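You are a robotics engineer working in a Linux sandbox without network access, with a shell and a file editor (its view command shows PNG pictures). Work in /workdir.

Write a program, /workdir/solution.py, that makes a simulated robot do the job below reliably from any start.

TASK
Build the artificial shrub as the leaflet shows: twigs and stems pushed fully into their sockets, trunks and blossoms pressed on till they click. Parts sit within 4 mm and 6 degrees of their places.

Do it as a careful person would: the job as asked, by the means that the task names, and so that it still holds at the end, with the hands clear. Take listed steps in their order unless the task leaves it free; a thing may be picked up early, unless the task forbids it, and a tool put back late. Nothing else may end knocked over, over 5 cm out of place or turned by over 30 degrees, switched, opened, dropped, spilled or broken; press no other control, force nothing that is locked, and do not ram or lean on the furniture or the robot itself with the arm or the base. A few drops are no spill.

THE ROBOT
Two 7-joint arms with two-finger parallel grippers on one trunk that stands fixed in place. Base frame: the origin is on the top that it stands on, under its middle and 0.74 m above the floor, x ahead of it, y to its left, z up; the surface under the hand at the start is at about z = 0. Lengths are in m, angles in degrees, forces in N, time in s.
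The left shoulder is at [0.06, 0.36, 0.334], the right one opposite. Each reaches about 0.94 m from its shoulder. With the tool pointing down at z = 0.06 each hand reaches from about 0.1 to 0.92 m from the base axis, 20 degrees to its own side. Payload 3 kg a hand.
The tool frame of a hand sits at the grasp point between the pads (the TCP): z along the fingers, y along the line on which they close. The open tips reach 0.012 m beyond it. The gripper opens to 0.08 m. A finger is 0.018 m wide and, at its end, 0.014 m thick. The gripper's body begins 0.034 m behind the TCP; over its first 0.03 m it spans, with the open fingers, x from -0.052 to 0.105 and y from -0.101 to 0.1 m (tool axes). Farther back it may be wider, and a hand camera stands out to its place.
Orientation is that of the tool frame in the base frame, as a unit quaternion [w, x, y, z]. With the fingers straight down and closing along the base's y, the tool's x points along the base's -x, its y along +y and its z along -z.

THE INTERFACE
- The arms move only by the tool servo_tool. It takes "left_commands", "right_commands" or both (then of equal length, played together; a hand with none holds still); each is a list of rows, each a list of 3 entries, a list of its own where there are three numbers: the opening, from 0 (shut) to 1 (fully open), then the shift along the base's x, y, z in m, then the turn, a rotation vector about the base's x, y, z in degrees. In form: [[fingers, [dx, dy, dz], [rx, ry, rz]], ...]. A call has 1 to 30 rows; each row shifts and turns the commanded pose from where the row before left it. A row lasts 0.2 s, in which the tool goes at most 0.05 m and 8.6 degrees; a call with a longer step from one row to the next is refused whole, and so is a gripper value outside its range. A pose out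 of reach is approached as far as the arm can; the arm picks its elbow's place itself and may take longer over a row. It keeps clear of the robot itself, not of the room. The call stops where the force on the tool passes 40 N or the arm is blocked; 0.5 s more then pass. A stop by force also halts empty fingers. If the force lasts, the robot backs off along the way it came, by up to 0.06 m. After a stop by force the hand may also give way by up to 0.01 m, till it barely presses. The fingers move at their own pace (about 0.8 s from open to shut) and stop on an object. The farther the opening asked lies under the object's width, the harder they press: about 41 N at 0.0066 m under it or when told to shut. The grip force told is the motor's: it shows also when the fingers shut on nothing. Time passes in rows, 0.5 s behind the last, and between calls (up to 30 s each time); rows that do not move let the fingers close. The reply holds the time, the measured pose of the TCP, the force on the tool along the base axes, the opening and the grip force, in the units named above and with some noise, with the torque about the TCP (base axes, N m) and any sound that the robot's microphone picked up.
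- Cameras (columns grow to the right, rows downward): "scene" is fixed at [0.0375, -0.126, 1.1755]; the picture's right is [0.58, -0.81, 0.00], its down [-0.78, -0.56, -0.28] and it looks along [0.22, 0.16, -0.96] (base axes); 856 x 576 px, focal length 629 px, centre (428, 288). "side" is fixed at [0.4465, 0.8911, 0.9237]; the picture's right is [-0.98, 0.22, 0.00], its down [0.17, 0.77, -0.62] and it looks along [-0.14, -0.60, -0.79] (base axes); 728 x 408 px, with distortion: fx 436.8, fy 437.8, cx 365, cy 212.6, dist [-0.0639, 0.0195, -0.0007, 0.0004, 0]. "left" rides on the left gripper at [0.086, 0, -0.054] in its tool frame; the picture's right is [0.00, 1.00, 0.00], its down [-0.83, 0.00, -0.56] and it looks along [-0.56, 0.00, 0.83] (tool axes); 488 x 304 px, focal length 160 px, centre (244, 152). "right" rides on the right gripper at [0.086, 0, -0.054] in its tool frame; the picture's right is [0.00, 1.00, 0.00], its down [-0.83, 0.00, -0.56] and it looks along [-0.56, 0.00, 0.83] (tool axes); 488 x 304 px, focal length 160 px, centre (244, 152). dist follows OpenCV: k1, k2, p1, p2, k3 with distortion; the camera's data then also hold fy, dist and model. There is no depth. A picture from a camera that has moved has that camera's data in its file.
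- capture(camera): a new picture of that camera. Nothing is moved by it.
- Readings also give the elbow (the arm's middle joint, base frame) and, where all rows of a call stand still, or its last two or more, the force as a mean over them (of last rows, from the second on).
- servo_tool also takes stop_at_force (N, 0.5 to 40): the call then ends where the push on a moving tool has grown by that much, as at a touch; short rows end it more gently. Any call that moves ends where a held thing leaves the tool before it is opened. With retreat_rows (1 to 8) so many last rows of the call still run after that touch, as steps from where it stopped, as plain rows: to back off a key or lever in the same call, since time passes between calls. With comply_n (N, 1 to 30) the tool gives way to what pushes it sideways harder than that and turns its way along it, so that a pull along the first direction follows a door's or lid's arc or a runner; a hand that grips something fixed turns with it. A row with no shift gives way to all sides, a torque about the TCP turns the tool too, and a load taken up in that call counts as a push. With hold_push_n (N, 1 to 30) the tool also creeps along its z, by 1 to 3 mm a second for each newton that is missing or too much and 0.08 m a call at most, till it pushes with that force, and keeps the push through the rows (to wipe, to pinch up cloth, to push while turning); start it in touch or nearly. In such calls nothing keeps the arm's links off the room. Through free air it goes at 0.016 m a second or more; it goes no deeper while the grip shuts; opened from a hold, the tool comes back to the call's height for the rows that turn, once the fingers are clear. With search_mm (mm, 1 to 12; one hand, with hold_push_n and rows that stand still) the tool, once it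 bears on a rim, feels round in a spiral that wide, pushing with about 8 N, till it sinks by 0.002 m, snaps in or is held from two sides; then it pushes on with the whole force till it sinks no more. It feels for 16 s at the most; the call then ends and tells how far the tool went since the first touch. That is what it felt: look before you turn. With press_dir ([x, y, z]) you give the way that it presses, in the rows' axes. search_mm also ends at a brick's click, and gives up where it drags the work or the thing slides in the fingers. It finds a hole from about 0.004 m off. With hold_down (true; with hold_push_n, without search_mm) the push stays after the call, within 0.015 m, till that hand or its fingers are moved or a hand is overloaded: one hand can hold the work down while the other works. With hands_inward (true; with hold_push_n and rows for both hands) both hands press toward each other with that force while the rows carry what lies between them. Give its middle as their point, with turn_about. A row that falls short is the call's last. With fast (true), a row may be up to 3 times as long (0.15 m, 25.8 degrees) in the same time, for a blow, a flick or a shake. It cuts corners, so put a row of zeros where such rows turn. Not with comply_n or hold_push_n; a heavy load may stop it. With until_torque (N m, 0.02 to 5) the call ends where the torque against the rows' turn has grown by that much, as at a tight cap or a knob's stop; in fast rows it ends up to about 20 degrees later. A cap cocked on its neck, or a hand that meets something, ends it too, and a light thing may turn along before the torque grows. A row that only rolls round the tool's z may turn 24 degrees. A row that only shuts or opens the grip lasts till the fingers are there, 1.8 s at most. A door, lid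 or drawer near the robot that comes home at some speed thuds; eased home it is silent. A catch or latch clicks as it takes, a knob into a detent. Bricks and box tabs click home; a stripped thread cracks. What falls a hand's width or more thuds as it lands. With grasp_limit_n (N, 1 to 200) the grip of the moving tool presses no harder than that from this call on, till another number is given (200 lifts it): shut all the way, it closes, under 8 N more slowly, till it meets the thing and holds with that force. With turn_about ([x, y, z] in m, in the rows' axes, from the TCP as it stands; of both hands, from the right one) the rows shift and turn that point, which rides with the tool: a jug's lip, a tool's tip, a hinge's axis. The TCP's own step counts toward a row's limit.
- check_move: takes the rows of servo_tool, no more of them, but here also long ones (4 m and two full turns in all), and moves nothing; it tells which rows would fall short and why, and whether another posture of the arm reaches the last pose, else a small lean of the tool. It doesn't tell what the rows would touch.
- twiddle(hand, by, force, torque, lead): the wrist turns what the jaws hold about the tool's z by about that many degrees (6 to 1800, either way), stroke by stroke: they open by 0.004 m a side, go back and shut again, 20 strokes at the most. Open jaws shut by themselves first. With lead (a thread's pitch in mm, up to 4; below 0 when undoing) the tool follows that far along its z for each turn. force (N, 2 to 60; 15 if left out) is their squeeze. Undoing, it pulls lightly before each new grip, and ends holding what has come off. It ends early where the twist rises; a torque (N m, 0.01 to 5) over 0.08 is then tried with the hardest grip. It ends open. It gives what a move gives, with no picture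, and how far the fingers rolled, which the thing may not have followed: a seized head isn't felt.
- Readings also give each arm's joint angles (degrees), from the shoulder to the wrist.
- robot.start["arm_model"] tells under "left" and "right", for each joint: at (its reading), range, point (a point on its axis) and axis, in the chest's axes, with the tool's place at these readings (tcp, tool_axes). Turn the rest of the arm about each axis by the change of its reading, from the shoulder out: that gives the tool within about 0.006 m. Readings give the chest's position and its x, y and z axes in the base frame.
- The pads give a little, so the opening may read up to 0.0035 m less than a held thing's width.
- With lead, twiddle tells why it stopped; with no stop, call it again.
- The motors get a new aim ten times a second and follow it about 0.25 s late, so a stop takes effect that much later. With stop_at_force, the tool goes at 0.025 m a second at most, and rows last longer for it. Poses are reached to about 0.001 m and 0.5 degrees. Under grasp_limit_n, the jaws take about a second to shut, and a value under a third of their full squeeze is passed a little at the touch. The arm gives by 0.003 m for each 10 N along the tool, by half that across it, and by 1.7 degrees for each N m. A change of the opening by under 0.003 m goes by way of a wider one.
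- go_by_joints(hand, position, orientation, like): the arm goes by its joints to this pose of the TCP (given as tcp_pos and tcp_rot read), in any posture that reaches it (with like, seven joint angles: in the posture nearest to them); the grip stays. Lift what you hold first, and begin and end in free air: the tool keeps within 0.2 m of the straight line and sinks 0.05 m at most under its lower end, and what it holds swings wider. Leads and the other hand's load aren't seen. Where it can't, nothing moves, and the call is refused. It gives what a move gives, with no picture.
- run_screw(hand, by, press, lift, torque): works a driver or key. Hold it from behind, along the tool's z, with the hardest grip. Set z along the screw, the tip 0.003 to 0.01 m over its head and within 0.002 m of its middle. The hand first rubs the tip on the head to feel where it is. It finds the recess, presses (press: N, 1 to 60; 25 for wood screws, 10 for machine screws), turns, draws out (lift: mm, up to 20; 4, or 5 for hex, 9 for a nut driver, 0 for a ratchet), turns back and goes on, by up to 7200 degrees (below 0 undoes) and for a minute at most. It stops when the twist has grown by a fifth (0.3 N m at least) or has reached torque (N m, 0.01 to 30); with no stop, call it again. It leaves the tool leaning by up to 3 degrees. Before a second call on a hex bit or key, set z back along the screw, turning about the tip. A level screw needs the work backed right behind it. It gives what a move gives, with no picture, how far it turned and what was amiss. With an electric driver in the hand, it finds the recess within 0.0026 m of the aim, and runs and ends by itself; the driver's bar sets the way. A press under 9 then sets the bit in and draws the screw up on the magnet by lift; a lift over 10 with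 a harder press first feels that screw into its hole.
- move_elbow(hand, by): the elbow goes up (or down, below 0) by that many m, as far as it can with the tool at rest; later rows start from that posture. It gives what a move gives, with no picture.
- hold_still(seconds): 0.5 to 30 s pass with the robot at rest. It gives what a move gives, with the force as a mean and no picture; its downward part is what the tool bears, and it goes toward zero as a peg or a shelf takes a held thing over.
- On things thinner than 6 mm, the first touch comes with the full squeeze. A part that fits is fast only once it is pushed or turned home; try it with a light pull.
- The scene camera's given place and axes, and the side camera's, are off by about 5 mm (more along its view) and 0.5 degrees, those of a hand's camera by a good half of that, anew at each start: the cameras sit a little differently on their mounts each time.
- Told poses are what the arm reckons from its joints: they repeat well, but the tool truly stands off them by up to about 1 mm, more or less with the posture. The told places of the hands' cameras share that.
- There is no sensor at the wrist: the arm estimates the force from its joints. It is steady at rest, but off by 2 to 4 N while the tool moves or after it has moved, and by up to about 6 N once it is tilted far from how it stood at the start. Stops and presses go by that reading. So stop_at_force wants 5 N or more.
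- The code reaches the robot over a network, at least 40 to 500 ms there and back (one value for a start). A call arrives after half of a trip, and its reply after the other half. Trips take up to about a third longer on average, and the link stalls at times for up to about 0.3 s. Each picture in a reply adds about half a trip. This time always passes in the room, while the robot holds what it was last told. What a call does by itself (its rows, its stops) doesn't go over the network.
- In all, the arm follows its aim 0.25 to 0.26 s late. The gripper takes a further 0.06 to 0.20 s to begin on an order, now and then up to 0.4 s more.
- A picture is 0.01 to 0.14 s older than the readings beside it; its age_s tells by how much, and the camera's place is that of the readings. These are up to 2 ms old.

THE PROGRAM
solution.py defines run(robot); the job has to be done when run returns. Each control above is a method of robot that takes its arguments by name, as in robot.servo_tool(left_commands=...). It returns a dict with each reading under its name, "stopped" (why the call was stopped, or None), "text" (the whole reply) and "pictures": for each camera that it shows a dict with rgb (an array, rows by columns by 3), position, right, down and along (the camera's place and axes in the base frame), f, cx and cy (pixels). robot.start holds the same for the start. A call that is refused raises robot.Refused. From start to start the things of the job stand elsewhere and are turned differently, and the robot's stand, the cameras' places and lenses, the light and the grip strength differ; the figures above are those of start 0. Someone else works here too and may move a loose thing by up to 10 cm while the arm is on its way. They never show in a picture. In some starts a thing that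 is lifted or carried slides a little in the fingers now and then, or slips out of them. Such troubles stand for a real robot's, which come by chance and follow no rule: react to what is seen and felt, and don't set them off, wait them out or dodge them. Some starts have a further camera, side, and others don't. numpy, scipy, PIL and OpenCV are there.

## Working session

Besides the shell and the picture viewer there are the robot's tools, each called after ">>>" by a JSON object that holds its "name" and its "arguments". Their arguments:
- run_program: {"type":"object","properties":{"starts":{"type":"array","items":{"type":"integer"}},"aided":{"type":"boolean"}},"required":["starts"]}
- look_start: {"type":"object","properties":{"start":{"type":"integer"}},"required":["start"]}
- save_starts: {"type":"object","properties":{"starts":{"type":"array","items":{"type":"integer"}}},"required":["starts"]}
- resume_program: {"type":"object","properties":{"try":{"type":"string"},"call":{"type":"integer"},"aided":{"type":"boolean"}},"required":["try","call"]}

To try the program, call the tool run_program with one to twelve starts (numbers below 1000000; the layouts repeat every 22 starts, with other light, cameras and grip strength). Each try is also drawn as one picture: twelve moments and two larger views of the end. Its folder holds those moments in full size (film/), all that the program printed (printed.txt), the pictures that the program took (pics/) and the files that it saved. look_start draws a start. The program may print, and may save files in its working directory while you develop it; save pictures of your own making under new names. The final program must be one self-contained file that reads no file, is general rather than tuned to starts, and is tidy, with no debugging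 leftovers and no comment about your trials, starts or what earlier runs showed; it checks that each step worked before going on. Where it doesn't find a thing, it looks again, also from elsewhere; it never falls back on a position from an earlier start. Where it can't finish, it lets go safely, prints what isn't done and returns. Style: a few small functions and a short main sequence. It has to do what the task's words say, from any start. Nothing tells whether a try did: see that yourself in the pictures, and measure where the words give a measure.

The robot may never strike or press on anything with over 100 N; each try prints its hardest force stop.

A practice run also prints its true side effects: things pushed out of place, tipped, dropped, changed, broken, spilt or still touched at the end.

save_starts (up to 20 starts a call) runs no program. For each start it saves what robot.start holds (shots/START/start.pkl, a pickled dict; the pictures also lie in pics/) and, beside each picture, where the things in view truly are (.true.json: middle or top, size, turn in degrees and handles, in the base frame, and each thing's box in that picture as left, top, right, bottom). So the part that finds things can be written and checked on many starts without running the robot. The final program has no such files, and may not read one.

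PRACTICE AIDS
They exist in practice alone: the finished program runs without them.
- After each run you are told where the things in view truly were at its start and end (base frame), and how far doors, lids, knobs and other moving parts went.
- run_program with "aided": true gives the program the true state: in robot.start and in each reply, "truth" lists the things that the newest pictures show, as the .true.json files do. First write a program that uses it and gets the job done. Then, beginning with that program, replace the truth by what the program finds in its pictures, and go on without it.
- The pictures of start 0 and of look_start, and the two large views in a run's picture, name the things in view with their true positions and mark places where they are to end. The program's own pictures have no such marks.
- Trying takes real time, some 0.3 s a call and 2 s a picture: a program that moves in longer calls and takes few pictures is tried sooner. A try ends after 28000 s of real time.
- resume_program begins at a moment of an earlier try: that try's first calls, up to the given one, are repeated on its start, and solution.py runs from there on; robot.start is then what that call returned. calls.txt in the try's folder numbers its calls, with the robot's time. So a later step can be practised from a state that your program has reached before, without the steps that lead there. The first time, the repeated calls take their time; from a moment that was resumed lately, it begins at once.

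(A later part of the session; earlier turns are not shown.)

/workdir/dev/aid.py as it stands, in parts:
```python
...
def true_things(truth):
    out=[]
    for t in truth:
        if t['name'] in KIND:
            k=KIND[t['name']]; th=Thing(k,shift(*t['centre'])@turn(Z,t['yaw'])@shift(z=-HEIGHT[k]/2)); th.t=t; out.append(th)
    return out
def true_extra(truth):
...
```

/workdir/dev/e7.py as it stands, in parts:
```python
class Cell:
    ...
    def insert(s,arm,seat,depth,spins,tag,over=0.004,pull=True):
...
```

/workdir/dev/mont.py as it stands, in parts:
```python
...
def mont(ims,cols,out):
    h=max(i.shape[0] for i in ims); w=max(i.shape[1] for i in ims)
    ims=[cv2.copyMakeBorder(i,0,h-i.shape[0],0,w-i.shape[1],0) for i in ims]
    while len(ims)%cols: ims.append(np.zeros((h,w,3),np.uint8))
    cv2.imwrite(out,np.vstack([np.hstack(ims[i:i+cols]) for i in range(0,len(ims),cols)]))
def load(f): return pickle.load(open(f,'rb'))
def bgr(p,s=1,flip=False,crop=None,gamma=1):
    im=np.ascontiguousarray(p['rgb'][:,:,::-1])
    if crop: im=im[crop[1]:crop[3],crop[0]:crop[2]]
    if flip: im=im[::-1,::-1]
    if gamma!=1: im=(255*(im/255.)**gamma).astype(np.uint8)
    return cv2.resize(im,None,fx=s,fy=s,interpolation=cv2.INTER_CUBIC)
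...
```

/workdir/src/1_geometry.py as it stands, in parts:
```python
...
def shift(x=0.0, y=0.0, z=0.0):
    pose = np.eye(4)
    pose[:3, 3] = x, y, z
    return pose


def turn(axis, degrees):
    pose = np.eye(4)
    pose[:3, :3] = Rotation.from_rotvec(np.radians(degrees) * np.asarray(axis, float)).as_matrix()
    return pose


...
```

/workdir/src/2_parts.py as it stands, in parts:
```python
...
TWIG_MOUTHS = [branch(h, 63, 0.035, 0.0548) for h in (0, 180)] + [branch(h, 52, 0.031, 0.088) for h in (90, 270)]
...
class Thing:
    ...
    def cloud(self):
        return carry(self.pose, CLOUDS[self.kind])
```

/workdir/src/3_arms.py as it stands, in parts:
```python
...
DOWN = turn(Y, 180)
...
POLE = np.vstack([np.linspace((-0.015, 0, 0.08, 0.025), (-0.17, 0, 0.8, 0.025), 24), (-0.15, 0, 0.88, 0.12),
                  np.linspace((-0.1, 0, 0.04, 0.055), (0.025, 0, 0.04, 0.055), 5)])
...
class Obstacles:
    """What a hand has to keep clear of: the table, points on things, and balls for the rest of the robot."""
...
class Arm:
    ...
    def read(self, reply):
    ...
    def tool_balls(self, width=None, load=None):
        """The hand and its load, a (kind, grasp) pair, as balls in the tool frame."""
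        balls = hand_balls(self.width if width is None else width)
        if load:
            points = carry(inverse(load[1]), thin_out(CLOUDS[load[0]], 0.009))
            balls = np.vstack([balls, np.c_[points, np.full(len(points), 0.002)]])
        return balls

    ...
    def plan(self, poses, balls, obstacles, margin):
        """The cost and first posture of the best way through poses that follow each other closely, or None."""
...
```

```bash
cd /workdir; cut -c1-200 $(ls -d runs/* | tail -1)/printed.txt | head -60
```

```text
twig 0
  go right cost -0.40 [ 12.  -9.  12. 150.   3.  38. -67.] err 1.5 0.7s
  width 0.0206
  go right cost 0.47 [-98. -35.  71. 163.  67. 105. -79.] err 5.0 3.6s
   before spin 0 w 0.0203 F [ 1.1 -0.3  0.9] rel [ 0.3  5.4 53.5] [0.319, -0.254, 0.154] -124.0 68 pot [0.32, -0.15, 0.04] -90.0 0
    d 20.0 at 20.5 Fax 0.1 [2.2 0.4 1.1]  
    d 16.0 at 15.9 Fax 0.6 [ 2.8 -0.2  1. ]  
    d 12.0 at 11.9 Fax 0.4 [ 1.9 -0.1  0.6]  
    d 8.0 at 8.3 Fax 0.0 [1.6 0.5 1. ]  
    d 4.0 at 4.4 Fax -0.1 [0.5 0.2 0.2]  
    d 2.0 at 1.4 Fax 0.7 [2.9 0.1 1.8]  
    d 0.0 at 0.3 Fax 0.4 [1.8 0.  0.8]  
    d -2.0 at -1.4 Fax 4.1 [ 1.8 -2.9  3.4]  
    d -4.0 at -1.6 Fax 9.0 [ 1.5 -7.3  5.6]  
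   pushed w 0.02 F [ 1.5 -7.3  5.6] rel [ 0.1  6.8 53.2] [0.32, -0.231, 0.144] -125.0 68 pot [0.32, -0.15, 0.04] -90.0 0
    pull at -1.5 Fax 6.0 
    pull at -1.5 Fax 0.3 
   pulled w 0.02 F [2.8 0.2 1.1] rel [ 0.6  6.2 53.8] [0.32, -0.231, 0.143] -125.0 68 pot [0.32, -0.15, 0.04] -90.0 0
   let go w 0.04 F [1.6 0.5 0.2] rel [ 4.   5.  54.4] [0.316, -0.232, 0.143] -76.0 68 pot [0.32, -0.15, 0.04] -90.0 0
  go right cost -0.34 [-88. -62.  38. 137.  33.  97. -63.] err 1.7 0.8s
twig 1
  go left cost 0.00 [-45. -57.  68. 159.  58.  66.  21.] err 0.7 1.1s
  width 0.0209
  go left cost -0.05 [-60.  49.  97. 155. 116.   7.  89.] err 0.6 6.0s
   before spin 0 w 0.0206 F [2.2 0.4 0.3] rel [ 0.5 -0.4 53. ] [0.32, -0.043, 0.15] 90.0 63 pot [0.32, -0.15, 0.04] -90.0 0
    d 20.0 at 19.7 Fax -0.1 [ 2.8  0.  -0.3]  
    d 16.0 at 16.4 Fax 1.2 [ 2.5  1.4 -0.1]  
    d 12.0 at 11.9 Fax 0.1 [ 2.5  0.7 -1.1]  
    d 8.0 at 8.4 Fax -0.3 [ 2.   0.5 -1.6]  
    d 4.0 at 3.6 Fax 0.2 [ 2.5 -0.1  0.7]  
    d 2.0 at 2.4 Fax 0.9 [2.4 0.  2. ]  
    d 0.0 at -0.2 Fax 1.0 [1.3 0.1 2. ]  
    d -2.0 at -1.3 Fax 4.9 [2.5 4.  3. ]  
    d -4.0 at -1.5 Fax 9.9 [1.9 8.7 4.8]  
   pushed w 0.0197 F [1.9 8.7 4.8] rel [ 0.6 -0.3 52.5] [0.321, -0.065, 0.138] 90.0 63 pot [0.32, -0.15, 0.04] -90.0 0
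    pull at -1.7 Fax 5.4 
    pull at -1.6 Fax 0.0 
   pulled w 0.0194 F [ 1.9  0.1 -0.1] rel [ 0.7 -0.3 52.4] [0.32, -0.065, 0.138] 90.0 63 pot [0.32, -0.15, 0.04] -90.0 0
   let go w 0.0394 F [ 1.8  0.  -0.6] rel [-0.4 -1.  53.5] [0.32, -0.065, 0.138] 80.0 63 pot [0.32, -0.15, 0.04] -90.0 0
  go left cost 0.11 [-57. -48.  22. 139.  16.  86. -43.] err 3.3 3.1s
twig 2
  go left cost -0.26 [-30. -36.  65. 155.  43.  51.  45.] err 1.8 1.0s
  width 0.0206
  go left cost 1.32 [  16.   86.   94.   38.  -42.  121. -199.] err 4.3 5.3s
   before spin 0 w 0.02 F [ 2.5  0.4 -1.1] rel [ 0.8  0.4 52.8] [0.415, -0.151, 0.196] -1.0 52 pot [0.32, -0.15, 0.04] -90.0 0
    d 20.0 at 19.9 Fax 1.2 [ 2.2  0.2 -0.9]  
    d 16.0 at 16.3 Fax 2.0 [ 3.   0.8 -0.6]  
    d 12.0 at 11.9 Fax 1.9 [2.3 0.9 0.2]  
    d 8.0 at 7.5 Fax 2.7 [3.4 0.9 0. ]  
    d 4.0 at 4.7 Fax 2.5 [ 3.7  0.4 -0.7]  
    d 2.0 at 2.2 Fax 1.8 [ 3.1  1.2 -1. ]  
    d 0.0 at -0.0 Fax 1.3 [ 2.7  0.5 -1.4]  
    d -2.0 at -1.1 Fax 4.4 [4.7 0.5 1.1]  
    d -4.0 at -1.4 Fax 9.1 [8.  0.5 4.6]  
   pushed w 0.0194 F [8.  0.5 4.6] rel [-0.1  0.7 52.4] [0.395, -0.15, 0.181] -1.0 52 pot [0.32, -0.15, 0.04] -90.0 0
    pull at -1.7 Fax 6.8 
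    pull at -1.6 Fax 3.6 
   pulled w 0.0191 F [3.  0.5 2. ] rel [ 0.   0.5 51.4] [0.396, -0.15, 0.181] -1.0 52 pot [0.32, -0.15, 0.04] -90.0 0
   let go w 0.0389 F [ 3.   0.1 -0.2] rel [-0.2  0.7 53.4] [0.395, -0.15, 0.181] -7.0 52 pot [0.32, -0.15, 0.04] -90.0 0
  go left cost 0.23 [-13. -44.  -9. 140.  -6.  84. -19.] err 0.2 2.4s
```

```bash
cd /workdir
cat > dev/off.py <<'E'
import glob,json,pickle,time
for f in sorted(glob.glob('/workdir/src/*.py')): exec(compile(open(f).read(),f,'exec'))
exec(open('/workdir/dev/aid.py').read())
exec(open('/workdir/dev/mont.py').read())
class Fake:
    def __init__(s,n): s.start=pickle.load(open(f'/workdir/shots/{n}/start.pkl','rb'))
def all_truth(n):
    seen={}
    for f in glob.glob(f'/workdir/shots/{n}/pics/*.true.json'):
        for x in json.load(open(f))['things']: seen[(x['name'],tuple(x['centre']))]=x
    return list(seen.values())
E
cat > tmp/t.py <<'E'
exec(open('dev/off.py').read())
f=Fake(0); arms=[Arm(f,'left'),Arm(f,'right')]
for py in (-0.15,-0.05,0.05,0.15):
    low=shift(.32,py,.058)@turn(Z,90)
    pts=[Thing('planter',shift(.32,py,0)).cloud(),Thing('lower',low).cloud()]+true_extra([dict(name='leaflet',centre=[.58,py-.33],yaw=-90)])
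    ob=Obstacles(np.vstack(pts),POLE)
    for i,nm in enumerate(('+y','-y','-x','+x')):
        seat=low@TWIG_MOUTHS[i]@shift(z=-0.02)
        for th in (0,25):
          out=[]
          for a in arms:
            G=shift(z=0.13)@turn(Z,90)@DOWN@turn(Y,th)
            s=''
            for sp in range(0,360,20):
                T=seat@turn(Z,sp)@G; pre=shift(*(seat[:3,2]*0.05))@T
                p=a.plan([pre,T],a.tool_balls(0.04),ob,0.004); s+='.' if p is None else str(int(np.clip((p[0]+.5)*3,0,9)))
            out.append(s)
          print(py,nm,th,*out)
E
python3 tmp/t.py; python3 -c "
import sys; sys.path.insert(0,'dev')
from mont import *
f=lambda n:load(f'runs/010_start15/{n}.pkl')
mont([bgr(f(n),4,True,(190,70,300,190),0.6) for n in ('twig1_before','twig1_in','twig2_before','twig0_before')],4,'tmp/a.png')"
```

```text
-0.15 +y 0 222222222222222222 111112311111111111
-0.15 +y 25 .5221211111121223. 111111211111111111
-0.15 -y 0 .................. 55566667.555555555
-0.15 -y 25 .................. 11247.8657..421111
-0.15 -x 0 .224..2........... ..................
-0.15 -x 25 000005422.......11 ..8....64.........
-0.15 +x 0 632222222222222224 111111122100000000
-0.15 +x 25 4211112........222 111011122101111111
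-0.05 +y 0 322222333333333333 222223962221122222
-0.05 +y 25 .74225321222246845 2111123222....3222
-0.05 -y 0 .................. ..................
-0.05 -y 25 ....322233........ 2235.53...45862211
-0.05 -x 0 .................. ..................
-0.05 -x 25 111111423......... 334.63110........3
-0.05 +x 0 322211111111111111 111111122111100011
-0.05 +x 25 2211111112...22111 111111112111111111
0.05 +y 0 .................. ..................
0.05 +y 25 ...35.422211226854 332223............
0.05 -y 0 224932222222222122 333322223333333333
0.05 -y 25 22232111122223.... 222352247.64864222
0.05 -x 0 .................. ..................
0.05 -x 25 .11136.4433....... .33411111.........
0.05 +x 0 122111111111001111 111111222211111111
0.05 +x 25 121111111111111111 211111112211112...
0.15 +y 0 5.7666555555555555 ..................
0.15 +y 25 7568.74211111124.. ..................
0.15 -y 0 111321111111111111 222222222222222222
0.15 -y 25 111211111111111111 121221225..3221211
0.15 -x 0 .................. ...2..4...1.......
0.15 -x 25 .46....8.......... .22430000002......
0.15 +x 0 122111111100000001 222222223642222222
0.15 +x 25 122111011111111111 ...211112423......
```

View /workdir/tmp/a.png

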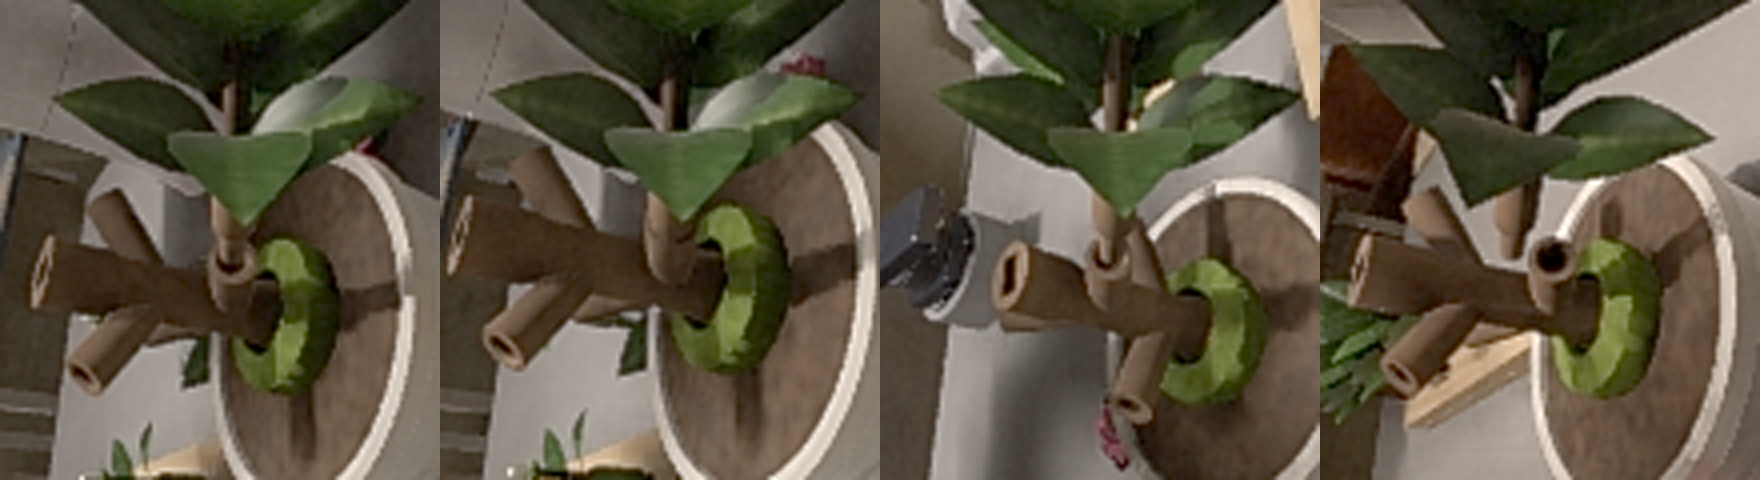

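```bash
cd /workdir && ls -la . src dev && cat src/1_geometry.py src/2_parts.py
```

```text
.:
total 64
drwxr-xr-x  9 agent agent  4096 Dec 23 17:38 .
drwxr-xr-x 22 root  root   4096 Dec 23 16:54 ..
drwxr-xr-x  2 agent agent  4096 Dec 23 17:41 dev
drwxr-xr-x  2 agent agent  4096 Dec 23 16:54 pics
drwxr-xr-x 12 agent agent  4096 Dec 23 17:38 runs
drwxr-xr-x 24 agent agent  4096 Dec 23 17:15 shots
-rw-r--r--  1 agent agent 24275 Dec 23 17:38 solution.py
drwxr-xr-x  2 agent agent  4096 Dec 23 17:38 src
drwxr-xr-x  3 agent agent  4096 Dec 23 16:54 start0
drwxr-xr-x  2 agent agent  4096 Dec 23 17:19 tmp

dev:
total 68
drwxr-xr-x 2 agent agent 4096 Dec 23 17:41 .
drwxr-xr-x 9 agent agent 4096 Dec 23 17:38 ..
-rw-r--r-- 1 agent agent 1306 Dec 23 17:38 aid.py
-rwxr-xr-x 1 agent agent  120 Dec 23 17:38 build.sh
-rw-r--r-- 1 agent agent  585 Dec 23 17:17 e1.py
-rw-r--r-- 1 agent agent 2501 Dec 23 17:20 e2.py
-rw-r--r-- 1 agent agent 1016 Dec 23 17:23 e3.py
-rw-r--r-- 1 agent agent 1218 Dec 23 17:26 e4.py
-rw-r--r-- 1 agent agent 1093 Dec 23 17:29 e5.py
-rw-r--r-- 1 agent agent  936 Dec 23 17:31 e6.py
-rw-r--r-- 1 agent agent 4273 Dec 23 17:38 e7.py
-rw-r--r-- 1 agent agent 2340 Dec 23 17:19 kin0.py
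-rw-r--r-- 1 agent agent 2502 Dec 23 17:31 lib0.py
-rw-r--r-- 1 agent agent 1708 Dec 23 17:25 mont.py
-rw-r--r-- 1 agent agent  510 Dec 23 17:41 off.py
-rw-r--r-- 1 agent agent 1757 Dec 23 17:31 util.py

src:
total 32
drwxr-xr-x 2 agent agent  4096 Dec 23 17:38 .
drwxr-xr-x 9 agent agent  4096 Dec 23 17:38 ..
-rw-r--r-- 1 agent agent  2725 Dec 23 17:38 1_geometry.py
-rw-r--r-- 1 agent agent  2465 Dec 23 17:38 2_parts.py
-rw-r--r-- 1 agent agent 13506 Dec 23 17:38 3_arms.py
"""Builds the artificial shrub: moss ring, lower trunk, twigs, upper trunk, stems, blossoms.

Poses are 4 x 4 matrices in the base frame; lengths are in m and angles in degrees.
"""
import itertools

import cv2
import numpy as np
from scipy import ndimage
from scipy.spatial import cKDTree
from scipy.spatial.transform import Rotation

X, Y, Z = np.eye(3)
RANDOM = np.random.default_rng(0)


class Trouble(Exception):
    """A step did not work."""


# ---------------------------------------------------------------- geometry

def unit(v):
    return np.asarray(v, float) / np.linalg.norm(v)


def shift(x=0.0, y=0.0, z=0.0):
    pose = np.eye(4)
    pose[:3, 3] = x, y, z
    return pose


def turn(axis, degrees):
    pose = np.eye(4)
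    pose[:3, :3] = Rotation.from_rotvec(np.radians(degrees) * np.asarray(axis, float)).as_matrix()
    return pose


def inverse(pose):
    return np.linalg.inv(pose)


def carry(pose, points):
    """Points given in the frame of the pose, expressed in the outer frame."""
    return np.asarray(points) @ pose[:3, :3].T + pose[:3, 3]


def rotation_between(a, b):
    """Rotation vector, in degrees, that turns pose a into pose b."""
    return np.degrees(Rotation.from_matrix(b[:3, :3] @ a[:3, :3].T).as_rotvec())


def angle(u, v):
    return np.degrees(np.arccos(np.clip(unit(u) @ unit(v), -1, 1)))


def thin_out(points, spacing):
    return points[np.unique(np.round(points / spacing).astype(int), axis=0, return_index=True)[1]]


def tube(z0, r0, z1, r1=None, pose=np.eye(4), sides=16):
    """Corners of a cone or cylinder along z, from sizes in mm."""
    a = np.linspace(0, 2 * np.pi, sides, endpoint=False)
    rims = [np.c_[r * np.cos(a), r * np.sin(a), np.full(sides, z)] for z, r in ((z0, r0), (z1, r1 or r0))]
    return carry(pose, np.vstack(rims) / 1000)


def box(xs, ys, zs):
    """Corners of a box, from sizes in mm."""
    return np.array(list(itertools.product(xs, ys, zs))) / 1000


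def leaf(heading, foot, tip, width, twist=0.0):
    """Outline of a leaf from its foot to its tip, each given as (radius, height) in mm."""
    along = np.array([tip[0] - foot[0], 0, tip[1] - foot[1]])
    across = turn(unit(along), twist)[:3, 1] * width / 2
    outline = [[foot[0], 0, foot[1]] + t * along + side * w * across
               for t, w in ((0, 0.1), (0.2, 0.7), (0.45, 1), (0.7, 0.75), (1, 0)) for side in (-1, 1)]
    return carry(turn(Z, heading), np.array(outline) / 1000)


def fill(corners, spacing):
    """Points throughout a convex piece."""
    steps = np.linspace(0, 1, int(np.linalg.norm(np.ptp(corners, axis=0)) / spacing) + 2)[:, None, None, None]
    return thin_out((corners[:, None] * steps + corners[None] * (1 - steps)).reshape(-1, 3), spacing)


# ---------------------------------------------------------------- the parts
# Each part's frame has its origin at the lower end and z along its axis.

def branch(heading, lean, radius, height):
    """Frame at the mouth of a socket, with z pointing out of it."""
    return turn(Z, heading) @ shift(radius, 0, height) @ turn(Y, lean)


TWIG_MOUTHS = [branch(h, 63, 0.035, 0.0548) for h in (0, 180)] + [branch(h, 52, 0.031, 0.088) for h in (90, 270)]
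STEM_MOUTHS = [branch(h, 45, 0.029, 0.047) for h in (0, 180)] + [shift(z=0.080)]
STEM_BODY = [tube(0, 4, 18), tube(18, 6, 42), tube(42, 6, 49, 2.5)]
TWIG_LEAVES = [(0, 48, 38, 72), (90, 60, 39, 94), (0, 75, 38, 116), (90, 92, 31, 132), (0, 108, 17, 151)]

SHAPES = {
    'planter': [('white', tube(0, 54, 60, 62, sides=32)), ('white', tube(60, 64.5, 70, sides=32)),
                ('yellow', tube(66, 12, 80))],
    'ring': [('green', np.vstack([turn(Z, a)[:3, :3] @ [r, 0, z] for a in (b, b + 20) for r in (0.014, 0.027)
                                  for z in (0, 0.016)])) for b in range(0, 360, 20)],
    'lower': [('grey', box((-6.5, 6.5), (-4, 4), (0, 22))), ('brown', tube(22, 11.3, 34, 9.7)),
              ('brown', tube(34, 9.7, 80)), ('brown', tube(80, 9.7, 86, 11)), ('brown', tube(86, 11, 106))]
             + [('brown', tube(-35, 7.5, 0, pose=mouth)) for mouth in TWIG_MOUTHS],
    'upper': [('grey', box((-6, 6), (-4, 4), (0, 16))), ('brown', tube(16, 10.5, 26, 8.5)),
              ('brown', tube(26, 8.5, 80, 7.5))]
             + [('brown', tube(-35, 7.5, 0, pose=mouth)) for mouth in STEM_MOUTHS[:2]],
    'twig': [('brown', piece) for piece in STEM_BODY + [tube(49, 2.5, 112)]]
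            + [('green', leaf(h + half, (2, z0), (r, z1), 24)) for h, z0, r, z1 in TWIG_LEAVES for half in (0, 180)],
    'stem': [('green', piece) for piece in STEM_BODY + [tube(49, 2.5, 72), tube(72, 2.5, 76, 5.2), tube(76, 5.2, 79)]]
            + [('white', tube(79, 3.2, 89))]
            + [('green', leaf(h, (2, 52), (35, 65), 18)) for h in range(0, 360, 90)],
    'blossom': [('green', tube(0, 12.5, 12)), ('pink', tube(11, 12, 15, 23)), ('pink', tube(15, 20, 25, 11)),
                ('yellow', tube(24, 5, 29, 4))],
}
CLOUDS = {kind: thin_out(np.vstack([fill(c, 0.004) for _, c in shape]), 0.004) for kind, shape in SHAPES.items()}


class Thing:
    def __init__(self, kind, pose):
        self.kind, self.pose = kind, pose

    def cloud(self):
        return carry(self.pose, CLOUDS[self.kind])
```

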